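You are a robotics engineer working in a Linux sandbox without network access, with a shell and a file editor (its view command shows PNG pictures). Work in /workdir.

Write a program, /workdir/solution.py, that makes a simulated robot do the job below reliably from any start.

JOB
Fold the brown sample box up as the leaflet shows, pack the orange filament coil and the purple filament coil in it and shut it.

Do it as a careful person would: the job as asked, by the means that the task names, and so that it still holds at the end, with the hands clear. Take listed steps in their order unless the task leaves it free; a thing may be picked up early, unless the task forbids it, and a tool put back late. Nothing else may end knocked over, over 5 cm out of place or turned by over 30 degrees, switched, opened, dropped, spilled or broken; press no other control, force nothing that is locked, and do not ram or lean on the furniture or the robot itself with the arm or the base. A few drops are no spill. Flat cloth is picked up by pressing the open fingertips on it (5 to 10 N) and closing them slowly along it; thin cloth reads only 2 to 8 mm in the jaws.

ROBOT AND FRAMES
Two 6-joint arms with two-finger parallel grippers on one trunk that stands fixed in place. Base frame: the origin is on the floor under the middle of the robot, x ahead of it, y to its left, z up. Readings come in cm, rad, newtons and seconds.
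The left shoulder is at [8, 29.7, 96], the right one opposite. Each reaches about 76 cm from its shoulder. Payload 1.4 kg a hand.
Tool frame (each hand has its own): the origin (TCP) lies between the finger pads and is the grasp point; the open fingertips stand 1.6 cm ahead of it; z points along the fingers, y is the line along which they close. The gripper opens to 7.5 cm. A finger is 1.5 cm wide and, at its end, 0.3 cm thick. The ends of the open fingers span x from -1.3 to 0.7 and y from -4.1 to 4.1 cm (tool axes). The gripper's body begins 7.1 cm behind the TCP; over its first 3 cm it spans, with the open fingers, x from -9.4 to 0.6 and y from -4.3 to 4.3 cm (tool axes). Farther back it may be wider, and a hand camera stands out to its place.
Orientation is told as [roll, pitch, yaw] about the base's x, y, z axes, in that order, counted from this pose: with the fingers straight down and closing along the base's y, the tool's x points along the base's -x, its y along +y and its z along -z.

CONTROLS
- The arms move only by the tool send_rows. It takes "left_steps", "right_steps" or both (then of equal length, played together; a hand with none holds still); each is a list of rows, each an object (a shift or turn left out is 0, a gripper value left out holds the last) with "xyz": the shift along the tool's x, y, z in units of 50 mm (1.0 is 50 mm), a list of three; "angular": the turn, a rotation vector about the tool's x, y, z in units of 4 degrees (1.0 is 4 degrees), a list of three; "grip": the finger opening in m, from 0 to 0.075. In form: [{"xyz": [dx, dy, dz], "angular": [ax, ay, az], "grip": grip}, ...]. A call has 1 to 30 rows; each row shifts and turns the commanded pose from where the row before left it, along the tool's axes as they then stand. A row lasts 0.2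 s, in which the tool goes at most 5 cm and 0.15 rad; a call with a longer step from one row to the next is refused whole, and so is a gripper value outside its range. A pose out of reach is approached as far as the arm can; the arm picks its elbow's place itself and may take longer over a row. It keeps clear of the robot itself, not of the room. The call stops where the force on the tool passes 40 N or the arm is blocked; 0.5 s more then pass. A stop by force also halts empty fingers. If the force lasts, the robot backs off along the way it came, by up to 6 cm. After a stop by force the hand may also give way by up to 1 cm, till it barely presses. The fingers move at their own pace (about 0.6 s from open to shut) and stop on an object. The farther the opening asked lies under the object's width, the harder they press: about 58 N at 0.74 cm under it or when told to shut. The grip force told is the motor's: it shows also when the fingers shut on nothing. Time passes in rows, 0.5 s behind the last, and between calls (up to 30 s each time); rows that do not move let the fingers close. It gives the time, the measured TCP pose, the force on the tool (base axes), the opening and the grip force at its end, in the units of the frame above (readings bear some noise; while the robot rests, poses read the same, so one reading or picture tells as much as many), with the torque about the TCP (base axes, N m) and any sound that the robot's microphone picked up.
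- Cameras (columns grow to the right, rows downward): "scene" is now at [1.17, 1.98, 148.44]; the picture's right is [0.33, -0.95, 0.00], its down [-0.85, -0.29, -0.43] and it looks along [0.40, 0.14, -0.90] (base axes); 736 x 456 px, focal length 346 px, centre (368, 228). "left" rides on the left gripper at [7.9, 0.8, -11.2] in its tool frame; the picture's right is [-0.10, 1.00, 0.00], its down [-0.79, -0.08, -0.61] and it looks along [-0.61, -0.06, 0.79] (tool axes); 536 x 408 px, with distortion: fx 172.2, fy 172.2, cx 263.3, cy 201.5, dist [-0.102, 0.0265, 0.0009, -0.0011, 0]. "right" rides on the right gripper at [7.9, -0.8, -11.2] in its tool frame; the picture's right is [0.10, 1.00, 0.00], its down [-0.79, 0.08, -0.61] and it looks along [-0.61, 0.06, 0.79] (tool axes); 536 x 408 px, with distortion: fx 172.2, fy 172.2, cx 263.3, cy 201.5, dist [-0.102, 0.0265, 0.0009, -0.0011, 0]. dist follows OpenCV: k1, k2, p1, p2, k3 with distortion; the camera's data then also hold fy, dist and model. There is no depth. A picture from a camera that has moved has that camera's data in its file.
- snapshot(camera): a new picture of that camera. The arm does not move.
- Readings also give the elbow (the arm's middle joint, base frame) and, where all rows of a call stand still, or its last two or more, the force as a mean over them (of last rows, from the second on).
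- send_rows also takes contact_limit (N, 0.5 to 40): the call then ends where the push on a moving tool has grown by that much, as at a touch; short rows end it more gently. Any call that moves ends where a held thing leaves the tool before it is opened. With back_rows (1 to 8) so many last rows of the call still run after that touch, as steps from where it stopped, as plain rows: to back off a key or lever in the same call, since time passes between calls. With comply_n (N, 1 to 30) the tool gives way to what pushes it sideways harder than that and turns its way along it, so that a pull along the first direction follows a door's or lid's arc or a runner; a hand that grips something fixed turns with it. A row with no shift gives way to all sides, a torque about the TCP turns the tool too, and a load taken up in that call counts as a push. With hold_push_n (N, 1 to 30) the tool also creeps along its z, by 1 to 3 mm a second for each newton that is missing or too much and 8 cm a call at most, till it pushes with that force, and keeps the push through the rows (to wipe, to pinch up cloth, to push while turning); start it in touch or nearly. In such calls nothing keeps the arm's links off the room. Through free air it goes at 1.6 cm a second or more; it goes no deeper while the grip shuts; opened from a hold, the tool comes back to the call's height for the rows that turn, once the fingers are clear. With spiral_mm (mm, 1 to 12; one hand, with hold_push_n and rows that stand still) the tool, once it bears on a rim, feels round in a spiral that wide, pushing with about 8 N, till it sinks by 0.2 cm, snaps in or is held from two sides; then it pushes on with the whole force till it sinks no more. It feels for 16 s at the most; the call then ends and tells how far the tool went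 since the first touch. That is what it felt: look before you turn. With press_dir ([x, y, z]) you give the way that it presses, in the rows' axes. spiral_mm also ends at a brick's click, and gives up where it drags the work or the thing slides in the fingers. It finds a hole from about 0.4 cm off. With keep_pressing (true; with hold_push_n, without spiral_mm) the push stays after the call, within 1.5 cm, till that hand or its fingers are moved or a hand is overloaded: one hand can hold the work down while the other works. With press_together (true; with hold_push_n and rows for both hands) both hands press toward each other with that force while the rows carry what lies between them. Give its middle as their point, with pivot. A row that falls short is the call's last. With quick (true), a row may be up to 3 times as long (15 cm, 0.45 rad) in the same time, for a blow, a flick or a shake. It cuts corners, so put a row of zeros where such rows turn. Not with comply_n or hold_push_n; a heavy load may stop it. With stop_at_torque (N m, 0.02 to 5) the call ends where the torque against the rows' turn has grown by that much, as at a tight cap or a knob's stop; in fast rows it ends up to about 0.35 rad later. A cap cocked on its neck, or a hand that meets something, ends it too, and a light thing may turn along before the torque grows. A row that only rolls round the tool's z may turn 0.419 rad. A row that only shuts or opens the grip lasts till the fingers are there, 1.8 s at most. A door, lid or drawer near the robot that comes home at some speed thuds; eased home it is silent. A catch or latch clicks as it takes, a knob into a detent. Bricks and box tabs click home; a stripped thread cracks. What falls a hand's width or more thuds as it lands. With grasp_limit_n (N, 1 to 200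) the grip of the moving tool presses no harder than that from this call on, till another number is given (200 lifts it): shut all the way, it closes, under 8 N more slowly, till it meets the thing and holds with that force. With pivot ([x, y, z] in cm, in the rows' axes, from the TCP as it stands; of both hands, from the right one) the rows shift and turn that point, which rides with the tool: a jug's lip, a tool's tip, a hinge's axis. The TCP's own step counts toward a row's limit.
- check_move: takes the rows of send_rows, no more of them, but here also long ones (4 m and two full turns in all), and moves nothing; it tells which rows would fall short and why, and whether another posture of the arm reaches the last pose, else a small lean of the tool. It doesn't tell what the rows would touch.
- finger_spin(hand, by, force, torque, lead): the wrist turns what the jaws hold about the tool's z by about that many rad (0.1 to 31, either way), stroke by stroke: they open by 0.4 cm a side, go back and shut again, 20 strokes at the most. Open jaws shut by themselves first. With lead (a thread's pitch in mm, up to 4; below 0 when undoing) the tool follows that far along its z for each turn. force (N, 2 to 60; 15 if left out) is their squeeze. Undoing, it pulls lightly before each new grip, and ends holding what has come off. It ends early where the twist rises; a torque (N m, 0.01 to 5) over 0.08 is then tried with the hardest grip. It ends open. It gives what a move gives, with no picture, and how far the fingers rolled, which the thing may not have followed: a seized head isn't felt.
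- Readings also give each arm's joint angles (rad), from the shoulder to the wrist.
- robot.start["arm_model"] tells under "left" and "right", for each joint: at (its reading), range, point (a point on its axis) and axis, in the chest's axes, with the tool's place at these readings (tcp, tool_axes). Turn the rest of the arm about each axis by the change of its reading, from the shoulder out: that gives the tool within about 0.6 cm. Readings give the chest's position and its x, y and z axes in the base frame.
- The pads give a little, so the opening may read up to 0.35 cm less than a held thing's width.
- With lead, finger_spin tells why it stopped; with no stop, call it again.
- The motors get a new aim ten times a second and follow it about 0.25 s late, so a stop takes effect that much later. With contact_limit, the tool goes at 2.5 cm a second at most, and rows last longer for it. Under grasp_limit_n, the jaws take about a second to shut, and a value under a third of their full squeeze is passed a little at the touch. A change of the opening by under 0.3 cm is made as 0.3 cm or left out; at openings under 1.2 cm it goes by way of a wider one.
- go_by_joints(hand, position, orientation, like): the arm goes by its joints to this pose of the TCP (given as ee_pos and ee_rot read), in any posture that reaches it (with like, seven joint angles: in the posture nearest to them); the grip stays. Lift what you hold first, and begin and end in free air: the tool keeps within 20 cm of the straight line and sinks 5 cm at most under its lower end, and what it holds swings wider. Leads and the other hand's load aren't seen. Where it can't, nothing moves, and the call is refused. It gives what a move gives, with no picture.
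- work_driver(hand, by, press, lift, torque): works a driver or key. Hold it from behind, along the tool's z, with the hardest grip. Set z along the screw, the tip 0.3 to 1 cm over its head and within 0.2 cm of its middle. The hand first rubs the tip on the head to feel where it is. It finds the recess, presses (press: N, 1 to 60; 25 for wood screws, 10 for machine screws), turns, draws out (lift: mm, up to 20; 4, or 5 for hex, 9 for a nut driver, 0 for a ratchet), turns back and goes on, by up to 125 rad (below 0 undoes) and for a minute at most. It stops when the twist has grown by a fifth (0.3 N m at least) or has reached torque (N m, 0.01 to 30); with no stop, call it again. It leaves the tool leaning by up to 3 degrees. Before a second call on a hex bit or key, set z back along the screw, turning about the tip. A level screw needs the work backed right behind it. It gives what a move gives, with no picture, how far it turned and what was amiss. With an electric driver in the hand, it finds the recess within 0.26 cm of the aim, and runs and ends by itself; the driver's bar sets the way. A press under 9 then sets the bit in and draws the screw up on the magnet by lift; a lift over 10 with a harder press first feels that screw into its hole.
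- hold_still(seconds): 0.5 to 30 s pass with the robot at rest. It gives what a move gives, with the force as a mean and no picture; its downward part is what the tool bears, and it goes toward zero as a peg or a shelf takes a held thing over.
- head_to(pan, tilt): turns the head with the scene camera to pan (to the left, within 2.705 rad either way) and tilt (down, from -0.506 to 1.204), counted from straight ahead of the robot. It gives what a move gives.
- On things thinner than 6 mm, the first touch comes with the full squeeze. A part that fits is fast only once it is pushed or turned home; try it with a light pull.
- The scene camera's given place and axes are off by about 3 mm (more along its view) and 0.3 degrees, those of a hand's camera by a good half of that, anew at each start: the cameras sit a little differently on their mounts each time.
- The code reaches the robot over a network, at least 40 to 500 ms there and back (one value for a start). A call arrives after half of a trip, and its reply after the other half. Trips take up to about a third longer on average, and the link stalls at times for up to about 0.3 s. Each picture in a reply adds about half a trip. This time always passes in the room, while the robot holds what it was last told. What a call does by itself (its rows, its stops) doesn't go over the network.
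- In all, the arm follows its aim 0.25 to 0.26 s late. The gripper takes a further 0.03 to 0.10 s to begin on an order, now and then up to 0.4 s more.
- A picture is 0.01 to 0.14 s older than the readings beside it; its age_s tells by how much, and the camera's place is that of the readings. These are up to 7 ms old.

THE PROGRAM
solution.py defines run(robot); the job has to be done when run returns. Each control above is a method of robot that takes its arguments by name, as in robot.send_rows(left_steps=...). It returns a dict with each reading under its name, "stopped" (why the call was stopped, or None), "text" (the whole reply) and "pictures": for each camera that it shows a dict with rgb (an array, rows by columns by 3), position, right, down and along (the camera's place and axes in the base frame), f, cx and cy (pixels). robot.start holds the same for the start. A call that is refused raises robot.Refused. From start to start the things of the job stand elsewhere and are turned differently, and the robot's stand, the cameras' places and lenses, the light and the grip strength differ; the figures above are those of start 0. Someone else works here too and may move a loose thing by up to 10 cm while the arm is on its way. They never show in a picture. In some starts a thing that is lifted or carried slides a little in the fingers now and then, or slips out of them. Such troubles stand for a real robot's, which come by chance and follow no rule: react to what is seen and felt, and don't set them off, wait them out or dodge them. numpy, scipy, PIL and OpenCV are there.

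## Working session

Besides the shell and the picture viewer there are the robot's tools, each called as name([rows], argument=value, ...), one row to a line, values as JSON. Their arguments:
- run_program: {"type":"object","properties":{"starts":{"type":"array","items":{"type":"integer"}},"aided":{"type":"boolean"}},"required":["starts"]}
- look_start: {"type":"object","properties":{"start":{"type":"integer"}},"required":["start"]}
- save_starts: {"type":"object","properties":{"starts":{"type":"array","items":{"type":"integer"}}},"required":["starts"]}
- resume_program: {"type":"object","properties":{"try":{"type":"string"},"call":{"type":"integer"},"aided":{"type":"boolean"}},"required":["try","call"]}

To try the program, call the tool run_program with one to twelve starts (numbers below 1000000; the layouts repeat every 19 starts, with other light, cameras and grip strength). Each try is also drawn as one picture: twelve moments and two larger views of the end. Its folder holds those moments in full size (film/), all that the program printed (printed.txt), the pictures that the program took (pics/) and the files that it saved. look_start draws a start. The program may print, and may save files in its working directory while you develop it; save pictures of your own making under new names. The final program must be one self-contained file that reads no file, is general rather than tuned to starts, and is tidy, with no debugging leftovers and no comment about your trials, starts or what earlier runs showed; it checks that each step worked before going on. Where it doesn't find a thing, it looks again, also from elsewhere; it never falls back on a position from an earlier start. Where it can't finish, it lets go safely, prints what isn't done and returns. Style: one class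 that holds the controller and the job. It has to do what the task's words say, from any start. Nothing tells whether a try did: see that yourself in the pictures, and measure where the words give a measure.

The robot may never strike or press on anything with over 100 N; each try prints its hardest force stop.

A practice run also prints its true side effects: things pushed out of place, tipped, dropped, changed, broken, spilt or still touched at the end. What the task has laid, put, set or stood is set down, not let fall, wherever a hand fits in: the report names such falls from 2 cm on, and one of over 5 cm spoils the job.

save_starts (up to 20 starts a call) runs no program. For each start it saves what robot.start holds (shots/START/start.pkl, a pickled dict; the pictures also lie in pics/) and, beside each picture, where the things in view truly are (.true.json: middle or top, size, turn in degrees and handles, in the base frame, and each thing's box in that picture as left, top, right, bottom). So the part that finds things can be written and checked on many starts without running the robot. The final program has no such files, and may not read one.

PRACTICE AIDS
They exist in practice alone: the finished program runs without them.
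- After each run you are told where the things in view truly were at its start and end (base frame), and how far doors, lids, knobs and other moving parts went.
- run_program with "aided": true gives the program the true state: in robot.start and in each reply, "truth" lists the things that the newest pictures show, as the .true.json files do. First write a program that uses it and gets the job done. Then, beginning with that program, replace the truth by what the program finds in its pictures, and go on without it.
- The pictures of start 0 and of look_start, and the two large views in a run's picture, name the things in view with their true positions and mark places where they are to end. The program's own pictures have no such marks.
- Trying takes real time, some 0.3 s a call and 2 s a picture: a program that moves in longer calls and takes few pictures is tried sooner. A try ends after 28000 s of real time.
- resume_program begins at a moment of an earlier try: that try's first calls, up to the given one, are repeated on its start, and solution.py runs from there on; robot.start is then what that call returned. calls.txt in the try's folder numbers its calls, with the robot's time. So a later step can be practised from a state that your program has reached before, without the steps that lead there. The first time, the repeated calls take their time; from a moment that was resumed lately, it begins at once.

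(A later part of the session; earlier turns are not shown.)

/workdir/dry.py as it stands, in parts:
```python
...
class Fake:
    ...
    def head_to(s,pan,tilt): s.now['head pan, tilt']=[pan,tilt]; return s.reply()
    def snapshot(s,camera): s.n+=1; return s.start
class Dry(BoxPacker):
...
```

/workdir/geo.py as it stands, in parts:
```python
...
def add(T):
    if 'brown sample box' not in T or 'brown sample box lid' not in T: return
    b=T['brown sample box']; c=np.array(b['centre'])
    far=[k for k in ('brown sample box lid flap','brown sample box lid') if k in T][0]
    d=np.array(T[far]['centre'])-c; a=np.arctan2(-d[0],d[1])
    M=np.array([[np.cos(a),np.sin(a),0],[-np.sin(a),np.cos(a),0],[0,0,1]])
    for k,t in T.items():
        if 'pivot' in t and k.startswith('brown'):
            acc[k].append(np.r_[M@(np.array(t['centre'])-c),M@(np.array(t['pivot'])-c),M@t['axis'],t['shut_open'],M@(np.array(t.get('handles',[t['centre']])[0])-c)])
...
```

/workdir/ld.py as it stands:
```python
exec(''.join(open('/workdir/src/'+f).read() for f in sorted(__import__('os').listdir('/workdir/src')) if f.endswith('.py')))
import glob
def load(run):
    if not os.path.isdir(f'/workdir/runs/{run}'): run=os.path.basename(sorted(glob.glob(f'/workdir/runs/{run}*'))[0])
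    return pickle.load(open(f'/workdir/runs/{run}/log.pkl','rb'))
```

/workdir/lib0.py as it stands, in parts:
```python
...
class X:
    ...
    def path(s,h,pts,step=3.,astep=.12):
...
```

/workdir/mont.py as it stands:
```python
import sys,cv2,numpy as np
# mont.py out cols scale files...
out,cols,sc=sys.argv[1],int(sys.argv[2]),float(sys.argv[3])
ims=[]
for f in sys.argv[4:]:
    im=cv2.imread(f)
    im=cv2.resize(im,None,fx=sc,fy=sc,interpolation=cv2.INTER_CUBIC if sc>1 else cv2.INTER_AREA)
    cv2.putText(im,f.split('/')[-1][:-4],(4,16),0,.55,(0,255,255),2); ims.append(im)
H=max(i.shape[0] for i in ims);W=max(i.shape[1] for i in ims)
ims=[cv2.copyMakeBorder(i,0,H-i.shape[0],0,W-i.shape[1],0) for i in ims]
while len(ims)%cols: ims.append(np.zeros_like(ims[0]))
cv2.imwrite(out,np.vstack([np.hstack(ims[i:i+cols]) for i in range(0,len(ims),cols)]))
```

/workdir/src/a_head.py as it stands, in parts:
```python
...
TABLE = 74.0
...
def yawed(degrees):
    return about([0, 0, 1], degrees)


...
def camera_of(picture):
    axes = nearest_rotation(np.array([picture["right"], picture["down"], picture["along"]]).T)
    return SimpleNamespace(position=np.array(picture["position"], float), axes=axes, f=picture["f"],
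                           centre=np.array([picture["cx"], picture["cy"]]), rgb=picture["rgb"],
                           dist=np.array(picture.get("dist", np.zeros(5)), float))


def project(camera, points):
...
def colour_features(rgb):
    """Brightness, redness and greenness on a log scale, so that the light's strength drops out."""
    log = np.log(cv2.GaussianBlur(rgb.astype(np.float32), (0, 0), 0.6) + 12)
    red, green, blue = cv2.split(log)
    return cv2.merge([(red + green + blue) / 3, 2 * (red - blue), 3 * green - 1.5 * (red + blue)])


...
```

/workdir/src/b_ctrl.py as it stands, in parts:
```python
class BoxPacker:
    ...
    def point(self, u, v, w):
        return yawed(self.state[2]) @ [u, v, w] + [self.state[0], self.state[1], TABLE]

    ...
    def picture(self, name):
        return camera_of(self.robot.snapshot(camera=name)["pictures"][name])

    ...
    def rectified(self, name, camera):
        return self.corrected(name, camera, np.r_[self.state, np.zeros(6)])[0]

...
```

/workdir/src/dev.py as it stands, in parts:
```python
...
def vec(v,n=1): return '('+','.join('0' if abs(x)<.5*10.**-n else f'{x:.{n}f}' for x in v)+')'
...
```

```bash
cd /workdir && python3 mont.py v/a.png 2 0.8 runs/067_start3/fit_360_right.jpg runs/067_start8/fit_362_right.jpg runs/067_start8/fit_354_right.jpg runs/067_start3/fit_352_right.jpg; sed -n 175,300p src/a_head.py
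```

```text
    axes = nearest_rotation(np.array([picture["right"], picture["down"], picture["along"]]).T)
    return SimpleNamespace(position=np.array(picture["position"], float), axes=axes, f=picture["f"],
                           centre=np.array([picture["cx"], picture["cy"]]), rgb=picture["rgb"],
                           dist=np.array(picture.get("dist", np.zeros(5)), float))


def project(camera, points):
    local = (points - camera.position) @ camera.axes
    depth = np.maximum(local[..., 2], 1e-3)
    x, y = local[..., 0] / depth, local[..., 1] / depth
    r2 = np.minimum(x * x + y * y, 20)
    k1, k2, p1, p2, k3 = camera.dist
    gain = 1 + r2 * (k1 + r2 * (k2 + r2 * k3))
    return camera.centre + camera.f * np.stack([x * gain + 2 * p1 * x * y + p2 * (r2 + 2 * x * x),
                                                y * gain + 2 * p2 * x * y + p1 * (r2 + 2 * y * y)], -1)


def colour_features(rgb):
    """Brightness, redness and greenness on a log scale, so that the light's strength drops out."""
    log = np.log(cv2.GaussianBlur(rgb.astype(np.float32), (0, 0), 0.6) + 12)
    red, green, blue = cv2.split(log)
    return cv2.merge([(red + green + blue) / 3, 2 * (red - blue), 3 * green - 1.5 * (red + blue)])


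def placed_panels(state):
    """Rotation and shift of every panel in the base frame."""
    frames = panel_frames(dict(zip(NAMES, state[FOLDS])))
    yaw = yawed(state[2])
    return (np.array([yaw @ frames[name][0] for name in NAMES]),
            np.array([yaw @ frames[name][1] + [state[0], state[1], TABLE] for name in NAMES]))


def edge_profiles(camera, features, state, reach, panels=None):
    """For each edge sample in view: how much the picture looks like that edge, reach pixels to either side."""
    rotations, shifts = placed_panels(state)
    chosen = slice(None) if panels is None else panels[SAMPLES[0]]
    panel, point, along, outward, crease = (column[chosen] for column in SAMPLES)
    point, along, outward = (np.einsum("nij,nj->ni", rotations[panel], v) for v in (point, along, outward))
    point += shifts[panel]
    view = unit(camera.position - point)
    distance = np.linalg.norm(camera.position - point, axis=1)
    seen = view @ camera.axes[:, 2] < -0.3
    for index, name in enumerate(NAMES):
        start, eye = (point - shifts[index]) @ rotations[index], (camera.position - shifts[index]) @ rotations[index]
        part = start[:, 2] / (start[:, 2] - eye[2] + 1e-9)
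        hit = start[:, :2] + part[:, None] * (eye[:2] - start[:, :2])
        corners, _, normals = SIDES[name]
        inside = ((hit[:, None] - corners) * normals).sum(2).max(1) < 0.3
        seen &= ~(inside & (np.abs(start[:, 2]) > 0.2) & (part > 0) & (part < 1) & (panel != index))
    face = rotations[panel][:, :, 2]
    rim = point + face * np.sign((face * view).sum(1))[:, None] * CARD / 2
    point = np.where((((outward * view).sum(1) > 0) & ~crease)[:, None], point, rim)
    pixel = project(camera, point)
    seen &= (pixel > 5).all(1) & (pixel < np.array(features.shape[1::-1]) - 5).all(1)
    if seen.sum() < 3:
        return None
    panel, point, along, outward, crease, rim, pixel, distance = (
        v[seen] for v in (panel, point, along, outward, crease, rim, pixel, distance))
    tangent = unit(project(camera, point + 0.1 * along) - pixel)
    normal = tangent[:, ::-1] * [1, -1]
    normal *= np.sign(((project(camera, point + 0.1 * outward) - pixel) * normal).sum(1) + 1e-9)[:, None]
    thickness = np.abs(((project(camera, rim) - pixel) * normal).sum(1))
    scale = np.clip(0.13 * camera.f / distance, 0.75, 2.0)
    offsets = np.arange(-reach, reach + 0.01, 0.5)
    smear = (np.linspace(-2.4, 2.4, 5) * scale[:, None])[:, None, :, None] * tangent[:, None, None]

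    def colours(aside):
        grid = pixel[:, None, None] + (offsets + aside[:, None])[:, :, None, None] * normal[:, None, None] + smear
        taken = cv2.remap(features, grid.reshape(len(pixel), -1, 2).astype(np.float32), None, cv2.INTER_LINEAR,
                          borderMode=cv2.BORDER_REPLICATE)
        return taken.reshape(len(pixel), len(offsets), 5, 3).mean(2)

    inner, middle, outer = (colours(k * (thickness + 1.5 * scale)) for k in (-1, 0, 1))
    before, after = colours(-3 * scale)[..., 0], colours(3 * scale)[..., 0]
    cut = np.linalg.norm(inner - outer, axis=2) + 2 * np.maximum(np.minimum(inner, outer) - middle, 0)[..., 0]
    groove = 2.5 * np.maximum((before + after) / 2 - middle[..., 0] - np.abs(before - after) / 4, 0)
    flat = crease & (np.abs(state[FOLDS])[panel] < 20)
    response = np.sqrt(np.where(flat[:, None], groove, cut)) * ((inner[..., 1] > 0.25) & (outer[..., 1] > 0.15))
    slope = np.stack([((project(camera, point + 0.01 * e) - pixel) * normal).sum(1) / 0.01 for e in np.eye(3)], 1)
    hinges = [(shifts[i] + rotations[i] @ [*PANELS[name][1], 0], rotations[i] @ [*PANELS[name][2], 0])
              for i, name in enumerate(NAMES)]
    by_state = np.zeros((len(pixel), FOLDS.stop))
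    by_state[:, :2] = slope[:, :2]
    by_state[:, 2] = np.radians(np.cross(point - [state[0], state[1], 0], slope)[:, 2])
    for index, (origin, axis) in enumerate(hinges[1:], 1):
        by_state[:, FOLDS.start + index] = np.radians(np.cross(point - origin, slope) @ axis) * CARRIED[panel, index]
    by_camera = -np.hstack([slope, np.cross(point - camera.position, slope)])
    return SimpleNamespace(panel=panel, point=point, along=along, pixel=pixel, normal=normal, offsets=offsets,
                           response=response, by_state=by_state, by_camera=by_camera)


def top_view(camera, height=0.0):
    """The picture's colour features laid on a level plane, over TOP_X and TOP_Y; zero where it shows nothing."""
    grid = np.stack(np.meshgrid(TOP_X, TOP_Y, [TABLE + height], indexing="ij"), -1)[:, :, 0]
    pixels = project(camera, grid)
    pixels[unit(grid - camera.position) @ camera.axes[:, 2] < 0.35] = -9
    return cv2.remap(colour_features(camera.rgb), pixels.astype(np.float32), None, cv2.INTER_LINEAR)


def peak_of(scores):
    """The best of the scores over a view from above, and its x and y."""
    row, column = np.unravel_index(scores.argmax(), scores.shape)
    return scores[row, column], np.array([TOP_X[row], TOP_Y[column]])


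def find_coil(camera, colour, base=0.0):
    """The middle of a level ring of this colour whose underside is so high, or None."""
    view = top_view(camera, base + COIL_HEIGHT / 2)
    tint = view @ np.float32(COILS[colour])
    tint = np.clip(tint - (np.median(tint[tint > 0.3]) if colour == "orange" and (tint > 0.3).any() else 0), 0, 2)
    radius = np.hypot(*np.mgrid[-24:25, -24:25]) * CELL
    inside, wall, outside = (cv2.filter2D(tint, -1, np.float32(band / band.sum()), borderType=cv2.BORDER_CONSTANT)
                             for band in (radius < 3.2, np.abs(radius - COIL_WALL) < 0.85, np.abs(radius - 6.5) < 0.6))
    score, middle = peak_of(cv2.GaussianBlur(wall - np.maximum(inside, outside), (0, 0), 1))
    return middle if score > 0.45 else None


def find_table(camera):
    """The x of the table's near edge, the y of its right edge, and the x at which the white leaflet begins."""
    view = top_view(camera)

    def edge(places, lines, inside):
        profile = np.percentile(lines @ [1, 0.3, 0.5], 70, axis=1)
        on_table = profile > np.median(profile[np.abs(places - inside) < 6]) - 0.27
        return places[np.cumsum(np.where(on_table, 1, -1)[places < inside]).argmin()]
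```

View /workdir/v/a.png

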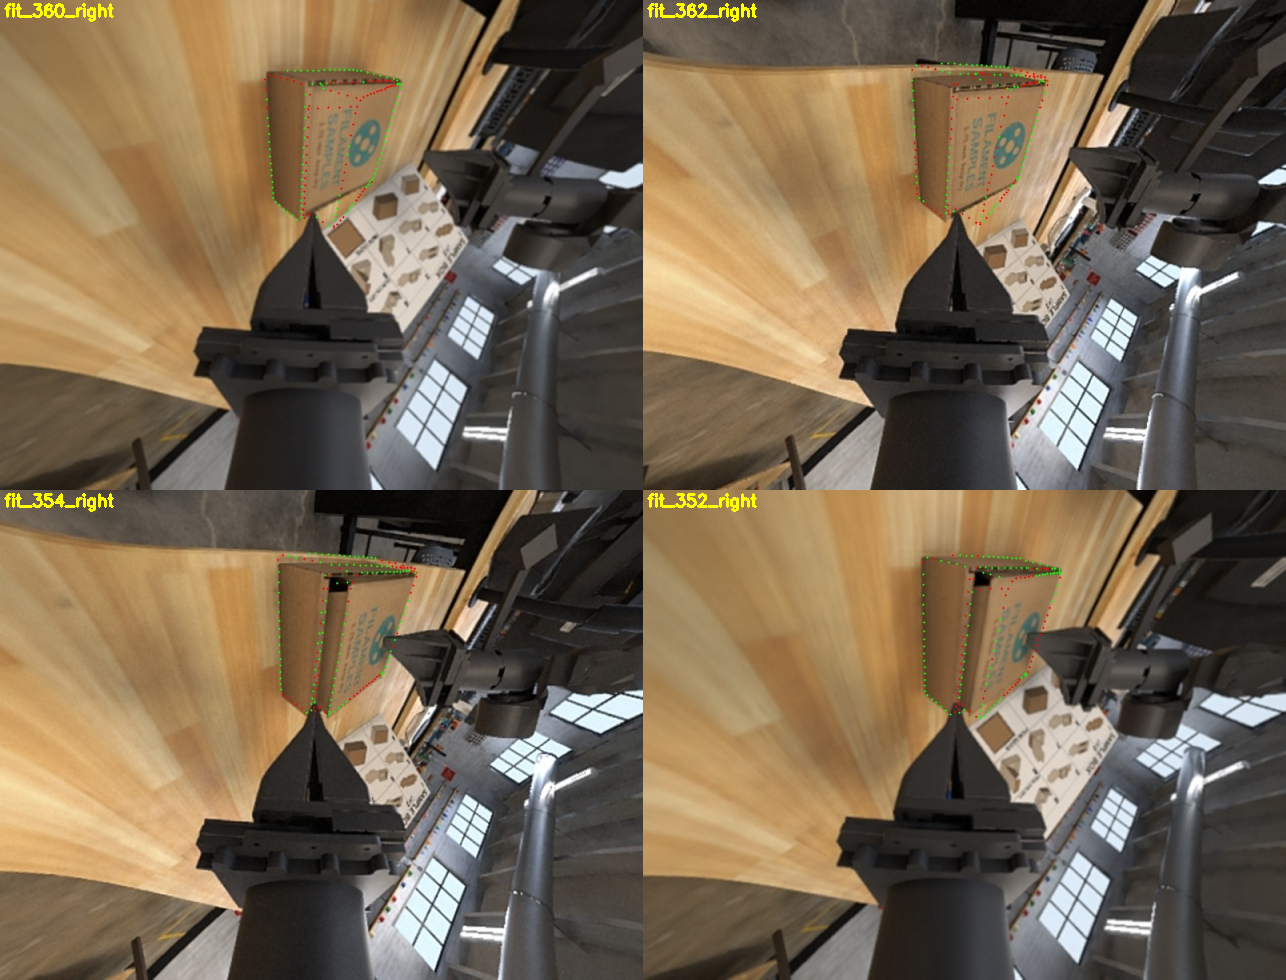

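```bash
cd /workdir && cat > lf.py <<'E'
from ld import *
for run in sorted(glob.glob(f'/workdir/runs/{sys.argv[1]}*')):
    log=pickle.load(open(run+'/log.pkl','rb')); last={}
    for e in log:
        for t in e['reply'].get('truth',[]):
            k=t['name']
            if k.startswith('brown') : continue
            p=np.array(t['centre'])
            if k in last and 'filament coil' not in k and np.linalg.norm(p-last[k])>.15: print(os.path.basename(run),e['n'],k,vec(last[k]),'->',vec(p),t['yaw'])
            if k not in last or np.linalg.norm(p-last[k])>.15: last[k]=p
E
python3 lf.py 067; python3 lf.py 066; cat > t4.py <<'E'
from ld import *
ims=[]
for run in sorted(glob.glob('/workdir/runs/06[67]*')):
    log=pickle.load(open(run+'/log.pkl','rb')); b=BoxPacker.__new__(BoxPacker); b.arms=log[0]['arms']; k=0
    for i,e in enumerate(log):
        if 'clock' in e['reply']: b.now=e['reply']
        tr={t['name']:t for t in e['reply'].get('truth',[])}
        lid=tr.get('brown sample box lid')
        if e['call']=='snapshot' and e['kw']['camera']=='right' and lid and lid['now']>30 and k<3:
            k+=1; b.state=e['state']; cam=b.rectified('right',camera_of(e['reply']['pictures']['right']))
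            U,V=np.meshgrid(np.arange(-8,8,.1),np.arange(9,-9,-.1))
            P=np.stack([U,V,0*U+5.85],-1)@yawed(b.state[2]).T+[*b.state[:2],TABLE]
            im=cv2.remap(cam.rgb,project(cam,P).astype(np.float32),None,cv2.INTER_LINEAR)[...,::-1].copy()
            cv2.putText(im,f"{run[-11:]} {lid['now']:.0f}",(2,12),0,.4,(255,255,255),1); ims.append(im)
ims=ims[:32]
while len(ims)%9: ims.append(ims[0]*0)
cv2.imwrite('v/a.png',np.vstack([np.hstack(ims[i:i+9]) for i in range(0,len(ims),9)]))
E
python3 t4.py
```

```text
067_start6 72 leaflet (60.7,26.9,87.3) -> (61.1,26.9,87.3) -80.0
067_start6 73 leaflet (61.1,26.9,87.3) -> (61.7,26.8,87.3) -81.0
067_start6 75 leaflet (61.7,26.8,87.3) -> (62.3,26.7,87.3) -82.0
```

View /workdir/v/a.png

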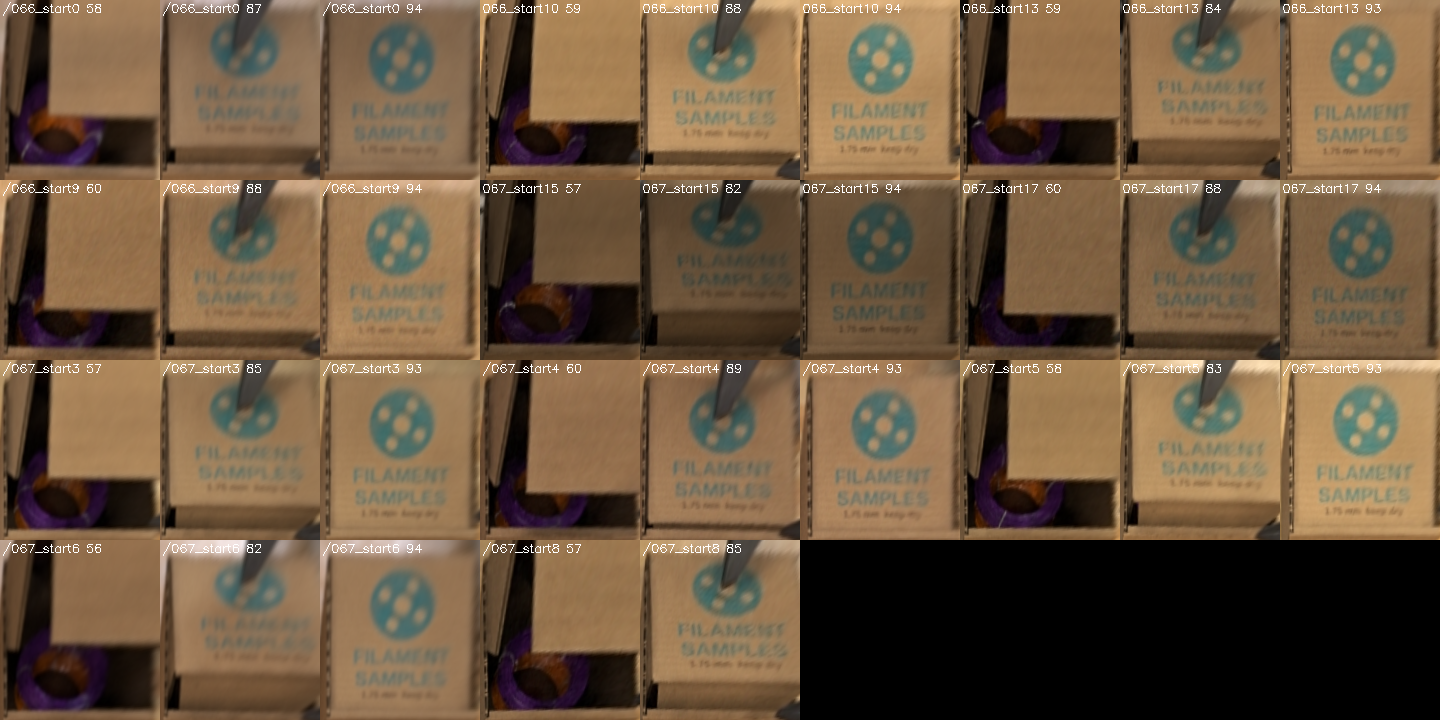

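```bash
cd /workdir && python3 tr.py 067_start6 55 80 t; cat > t4.py <<'E'
from ld import *
def score(b,cam):
    grid=np.array([[b.point(u,v,5.85) for u in np.arange(-5,5,.2)] for v in np.arange(-5.2,6,.2)])
    view=cv2.remap(colour_features(cam.rgb),project(cam,grid).astype(np.float32),None,cv2.INTER_LINEAR)
    view-=np.median(view,(0,1))
    green=(view[...,2]-view[...,1]/2)*(view[...,0]>-.6)
    return np.percentile(green[:8],80)
out=[]
for run in sorted(glob.glob('/workdir/runs/06[67]*')):
    log=pickle.load(open(run+'/log.pkl','rb')); b=BoxPacker.__new__(BoxPacker); b.arms=log[0]['arms']; k=0
    for i,e in enumerate(log):
        if 'clock' in e['reply']: b.now=e['reply']
        tr={t['name']:t for t in e['reply'].get('truth',[])}
        lid=tr.get('brown sample box lid')
        if e['call']=='snapshot' and e['kw']['camera']=='right' and lid and lid['now']>30 and k<3:
            k+=1; b.state=e['state']; cam=b.rectified('right',camera_of(e['reply']['pictures']['right']))
            out.append((round(lid['now']),round(float(score(b,cam)),2)))
print(sorted(out))
E
python3 t4.py
```

```text
#55 L(-2.0,-13.6,5.5) d(-0.4,0.2,-0.3) F(-0,0,-3) g7.5 inner=41 top=0 box(32.8,18.3,0.5)
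#56 see l 0.62 err(-0.2,-0.3,0.0)
#57 L(-2.0,-11.5,9.0) d(-0.4,0.3,-0.1) F(4,-5,-1) g7.5
DONE 57 a panel does not stay up: inner |
#58 L(10.4,3.0,8.9) d(-0.9,0.1,-0.1) F(-4,0,-1) g7.5
#59 L(6.7,3.0,4.0) d(-0.4,0,-0.2) F(0,-1,2) g7.5
#60 see l 0.66 err(-0.1,0.0,0.1)
#61 L(6.5,3.0,0.3) d(0.3,-0.2,0) F(0,-1,2) g7.5
TEXT stopped in row 21 (left hand): the held thing left the tool; CMD=MEAS
#63 L(7.3,3.0,0.3) d(-1.3,-0.1,-0.7) F(1,-1,24) g4.9 Sf=48
#64 L(6.7,3.0,5.5) d(-0.9,0.2,-0.4) F(-8,1,0) g7.5 Sf=18
#66 see l 0.66 err(0.0,0.1,0.2)
#67 L(6.3,3.0,0.3) d(0.3,-0.1,0) F(0,0,2) g7.5
#68 L(7.3,3.0,0.3) d(-1.4,0.1,-0.9) F(-1,0,24) g5.0 Sf=67 box(32.4,18.3,-0.2)
#69 L(6.7,3.0,5.5) d(0.4,-0.1,0) F(-5,2,0) g7.5 Sf=31
#70 see l 0.75 err(-0.2,0.2,0.3)
#71 L(7.5,3.0,3.5) d(0.1,-0.2,0.4) F(5,-1,6) g0.3 Sf=86
#72 L(7.6,3.0,3.5) d(-1.6,0.6,0.3) F(-8,4,2) g0.3 Sf=82 box(36.9,16.5,1.3)
#73 L(5.5,3.0,2.8) d(-1.1,0.6,0.3) F(-2,0,7) g0.3 Sf=122 box(38.5,16.3,2.2)
#75 L(4.6,3.0,7.0) d(-0.5,0.3,-0.4) F(-1,1,-3) g7.5 Sf=68 box(39.9,15.6,3.1)
#76 see l 0.71 err(-0.2,0.1,-0.3)
#77 L(4.6,3.0,9.0) d(-0.2,0.1,-0.3) F(-1,0,-2) g7.5
DONE 77 a panel does not stay up: ('side |
#78 L(11.9,4.1,10.0) d(-0.6,0.5,0) F(-9,2,-1) g0.0
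#80 R(-2.8,-5.8,9.8) d(-0.3,-0.1,-0.2) F(-6,-5,-1) g0.0
[(56, 0.0), (57, 0.0), (57, 0.0), (57, 0.0), (58, 0.0), (58, 0.0), (59, 0.0), (59, 0.0), (60, 0.0), (60, 0.01), (60, 0.02), (82, -0.13), (82, -0.13), (83, -0.12), (84, -0.11), (85, -0.12), (85, -0.12), (87, -0.15), (88, -0.14), (88, -0.13), (88, -0.13), (89, 0.11), (93, 0.13), (93, 0.13), (93, 0.14), (93, 0.14), (94, 0.11), (94, 0.12), (94, 0.12), (94, 0.13), (94, 0.14), (94, 0.15), (94, 0.15)]
```

```bash
cd /workdir && sed -n 300,345p src/a_head.py; cat > t5.py <<'E'
from ld import *
ims=[]
for run in ('067_start6','067_start3','067_start18','067_start4'):
    log=load(run); e=[e for e in log if e['call']=='snapshot'][0]; cam=camera_of(e['reply']['pictures']['scene'])
    X,Y=np.meshgrid(np.arange(75,15,-.15),np.arange(60,5,-.15),indexing='ij')
    im=cv2.remap(cam.rgb,project(cam,np.stack([X,Y,0*X+74],-1)).astype(np.float32),None,cv2.INTER_LINEAR)[...,::-1].copy()
    for x in (45,50,55): r=int((75-x)/.15); im[r,::4]=(255,0,0); cv2.putText(im,str(x),(2,r),0,.4,(255,0,0),1)
    for y in (20,30,40): c=int((60-y)/.15); im[::4,c]=(255,0,0); cv2.putText(im,str(y),(c,390),0,.4,(255,0,0),1)
    ims.append(im); print(log[-1]['extra']['table'])
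cv2.imwrite('v/a.png',np.hstack(ims))
E
python3 t5.py
```

```text
    near = edge(TOP_X, view[:, np.abs(TOP_Y - 12) < 30], 44)
    right = edge(TOP_Y, view[np.abs(TOP_X - near - 25) < 20].swapaxes(0, 1), -8)
    wood = np.median(view[np.abs(TOP_X - near - 20) < 18][:, np.abs(TOP_Y - right - 30) < 28], (0, 1))
    white = (view[..., 1] < 0.5 * wood[1]) & (view[..., 0] > wood[0] - 0.15) & (view[..., 2] > -0.6)
    white = cv2.morphologyEx(np.uint8(white), cv2.MORPH_OPEN, np.ones((2, 8), np.uint8))
    rows = white[:, np.abs(TOP_Y - 22) < 18].any(1) & (TOP_X > near + 20)
    return SimpleNamespace(near=near, right=right, far=TOP_X[rows.argmax() if rows.any() else -1])


def likely_places(camera, state, turns, count=4):
    """Where the box's edges, turned by any of so many degrees, best match the picture: x, y and yaw."""
    edges = edge_profiles(camera, colour_features(camera.rgb), state, 0)
    if edges is None:
        return []
    ends = [point + (point - camera.position) * (point[:, 2:] - TABLE) / (camera.position[2] - point[:, 2:])
            for point in (edges.point, edges.point + 0.1 * edges.along)]
    points, directions = (ends[0][:, :2] - state[:2]) @ [1, 1j], unit(ends[1] - ends[0])[:, :2] @ [1, 1j]
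    view = top_view(camera)
    normals = cv2.Sobel(view, -1, 0, 1, scale=1 / 8) + 1j * cv2.Sobel(view, -1, 1, 0, scale=1 / 8)
    field = -(normals ** 2).sum(2)
    field *= (view[..., 1] > 0.25) / (np.abs(field) + 0.03 ** 2)
    field = cv2.GaussianBlur(np.dstack([field.real, field.imag]).astype(np.float32), (0, 0), 1.2)
    reach, found = int(np.abs(points).max() / CELL) + 2, []
    for angle in turns:
        spin = np.exp(1j * np.radians(angle))
        kernel = np.zeros((2 * reach + 1,) * 2, np.complex64)
        cells = points * spin / CELL + reach * (1 + 1j)
        kernel[np.rint(cells.real).astype(int), np.rint(cells.imag).astype(int)] = (directions * spin) ** 2
        score, place = peak_of(sum(cv2.filter2D(field[..., k], -1, part.copy(), borderType=cv2.BORDER_CONSTANT)
                                   for k, part in enumerate((kernel.real, kernel.imag))))
        found.append((score, *place, state[2] + angle))
    best = []
    for score, *place in sorted(found, reverse=True):
        if all(np.linalg.norm(np.subtract(place, other)[:3] * [1, 1, 0.3]) > 3 for other in best):
            best.append(np.array(place))
    return best[:count]


def arm_of(start, hand):
    model, chest = start["arm_model"][hand], np.array(start["chest position"])
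    return SimpleNamespace(at=np.array(model["at"])[JOINTS], limits=np.array(model["range"])[JOINTS],
                           points=np.array(model["point"])[JOINTS] + chest, axes=unit(np.array(model["axis"])[JOINTS]),
                           tcp=np.array(model["tcp"]) + chest, tool=nearest_rotation(np.array(model["tool_axes"]).T))


namespace(near=np.float64(20.40000000000002), right=np.float64(-28.300000000000253), far=np.float64(49.20000000000009))
namespace(near=np.float64(24.60000000000003), right=np.float64(-32.50000000000021), far=np.float64(55.5000000000001))
namespace(near=np.float64(19.200000000000017), right=np.float64(-28.300000000000253), far=np.float64(52.8000000000001))
namespace(near=np.float64(20.10000000000002), right=np.float64(-18.10000000000035), far=np.float64(53.100000000000094))
```

View /workdir/v/a.png

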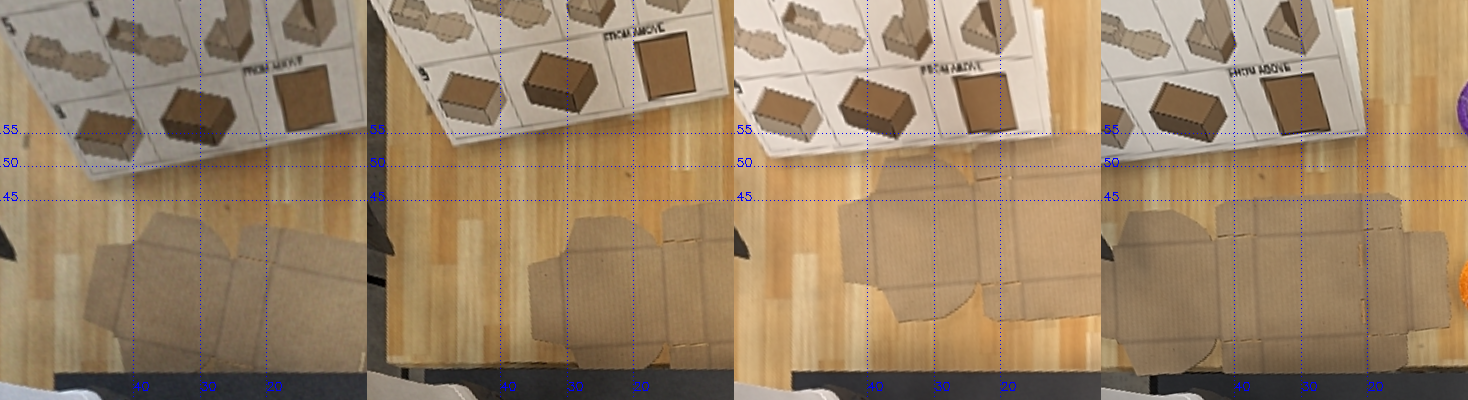

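```bash
cd /workdir && cat > t4.py <<'E'
from ld import *
def score(b,cam):
    grid=np.array([[b.point(u,v,5.85) for u in np.arange(-4,4,.2)] for v in np.arange(-6.5,6,.2)])
    view=cv2.remap(colour_features(cam.rgb),project(cam,grid).astype(np.float32),None,cv2.INTER_LINEAR)
    green=(view[...,2]-view[...,1]/2)
    lit=view[...,0]>np.median(view[...,0])-.5
    green=np.maximum(green-np.percentile(green[lit],25),0)*lit
    rows=green.mean(1)
    return rows
out=[]
for run in sorted(glob.glob('/workdir/runs/06[67]*')):
    log=pickle.load(open(run+'/log.pkl','rb')); b=BoxPacker.__new__(BoxPacker); b.arms=log[0]['arms']; k=0
    for i,e in enumerate(log):
        if 'clock' in e['reply']: b.now=e['reply']
        tr={t['name']:t for t in e['reply'].get('truth',[])}
        lid=tr.get('brown sample box lid')
        if e['call']=='snapshot' and e['kw']['camera']=='right' and lid and lid['now']>30 and k<3:
            k+=1; b.state=e['state']; cam=b.rectified('right',camera_of(e['reply']['pictures']['right']))
            r=score(b,cam); out.append((round(lid['now']),' '.join(f'{x*100:2.0f}' for x in r[::2])))
for o in sorted(out): print(*o,sep=' | ')
E
python3 t4.py
```

```text
56 |  0  0  0  0  0  0  0  0  0  0  0  0  0  0  3  2  2  1  2  2  1  1  1  1  1  1  1  1  1  1  1  1
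57 |  0  0  0  0  0  0  0  0  0  0  0  0  0 16 30 29 29 29 29 29 29 29 29 29 29 29 29 29 29 30 30 30
57 |  0  0  0  0  0  0  0  0  0  0  0  0  3  2  2  1  1  1  1  1  1  1  1  1  1  1  1  2  2  2  1  1
57 |  0  0  0  0  0  0  0  0  0  0  1  2  2  1  1  1  0  0  1  1  1  1  0  0  1  1  1  1  1  1  1  1
58 |  0  0  0  0  0  0  0  0  0  0  0  0  0  0  0  0  0  0  0  1  1  1  1  1  1  2  2  2  2  1  1  1
58 |  0  0  0  0  0  0  0  0  0  0  2  1  1  1  1  1  1  1  1  1  1  1  1  1  1  1  1  1  1  1  1  1
59 |  0  0  0  0  0  0  0  0  0  0  2  2  2  2  1  1  1  1  1  2  1  1  1  0  0  1  1  1  1  1  1  1
59 |  0  0  0  0  0  0  0  0  0  1  2  2  1  1  1  1  1  1  1  1  1  1  1  1  1  1  1  1  1  1  1  1
60 |  0  0  0  0  0  0  0  3  3  2  2  1  1  1  1  2  2  1  1  2  2  2  2  1  1  1  2  2  2  2  2  3
60 |  0  0  0  0  0  0  2  3  2  2  2  1  1  1  1  1  1  1  1  1  2  1  1  1  1  1  1  1  1  1  1  2
60 |  0  0  0  0  0  0  4  2  2  2  2  1  2  2  1  1  1  1  1  2  3  2  2  2  2  1  2  2  2  2  2  2
82 |  0  0  0  0  0  0  0  1  1  0  1  7 18 25 21 14 14 20 22 17 14 22 37 51 57 60 61 61 58 50 42 34
82 |  0  0  0  0  0  0  0  2  2  2  1  3 11 25 32 25 14 16 27 28 19 14 22 42 58 65 67 68 67 61 53 47
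83 |  0  0  0  0  0  1  1  1  0  3 13 27 29 19 10 15 25 27 18 11 16 35 52 59 62 62 63 62 54 46 39 31
84 |  0  0  0  0  0  0  2  2  1  1  9 22 30 26 14 12 22 28 22 13 13 28 47 58 62 64 65 64 54 49 41 34
85 |  0  0  0  0  0  1  1  1  0  4 17 29 29 17 11 19 28 24 13 10 22 42 56 62 64 65 65 62 55 46 40 31
85 |  0  0  0  0  1  1  1  0  3 14 26 29 19 11 15 24 23 14  8 14 32 49 56 59 61 62 61 55 47 39 32 22
87 |  0  0  0  0  0  0  0  0  4 16 27 27 18 11 15 23 25 18 11 12 24 42 54 59 62 64 64 60 55 50 43 37
88 |  0  0  0  0  0  0  0  5 19 30 28 16  9 17 28 27 16  7 10 28 47 57 61 63 65 66 61 54 45 39 32 26
88 |  0  0  1  0  0  0  0  5 17 26 24 15 10 16 23 22 12  6 12 28 45 53 57 59 62 60 54 50 40 34 27 20
88 |  0  1  0  0  0  0  2 11 26 30 22 10 11 23 28 20  9  7 20 41 54 60 63 66 67 66 60 52 45 38 31 21
89 |  0  0  0  0  5 18 29 26 14  6 14 26 27 16  5  5 20 41 53 57 58 60 62 63 61 53 44 36 31 24 20 14
93 |  0  0  0  5 22 28 24 10  2 14 27 28 19  4  2 13 34 49 55 58 61 62 62 63 63 61 60 58 56 52 46 34
93 |  0  0  0  6 24 29 25 10  3 15 29 29 20  5  2 14 36 51 56 58 60 63 63 64 63 60 59 58 55 52 46 34
93 |  0  0  1 15 26 25 13  2  8 22 26 19  6  1  8 27 43 51 53 56 58 59 59 59 56 54 53 51 49 43 32 17
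93 |  0  0  3 20 27 24 10  2 12 25 27 18  4  2 12 33 48 54 56 58 60 61 62 61 59 57 55 52 49 42 28 13
94 |  0  0  0  0 14 29 30 19  4  6 23 30 27 12  1  5 23 43 54 58 61 64 66 65 67 66 64 63 61 58 54 46
94 |  0  0  0  1 14 25 25 14  4  7 20 27 21 10  1  5 19 37 48 52 54 56 57 57 58 57 55 52 50 48 44 36
94 |  0  0  0  1 15 28 29 17  3  7 24 31 26 11  1  7 26 46 55 58 61 63 65 64 67 64 62 61 58 56 51 41
94 |  0  0  0  2 18 29 30 18  4  8 26 32 27 12  1  6 26 46 55 58 61 64 64 64 66 64 63 61 59 56 52 43
94 |  0  0  0  3 17 25 22 10  3 10 22 25 17  5  2 11 29 44 51 54 56 58 58 58 58 56 54 54 52 48 41 28
94 |  0  0  1 14 28 29 17  4  8 24 30 24  8  1  8 27 44 53 56 60 63 64 64 65 62 60 57 55 52 46 37 21
94 |  0  0  3 17 24 20  7  2 11 22 24 15  3  2 12 30 44 49 52 54 56 56 57 56 53 51 50 48 45 38 27 14
```

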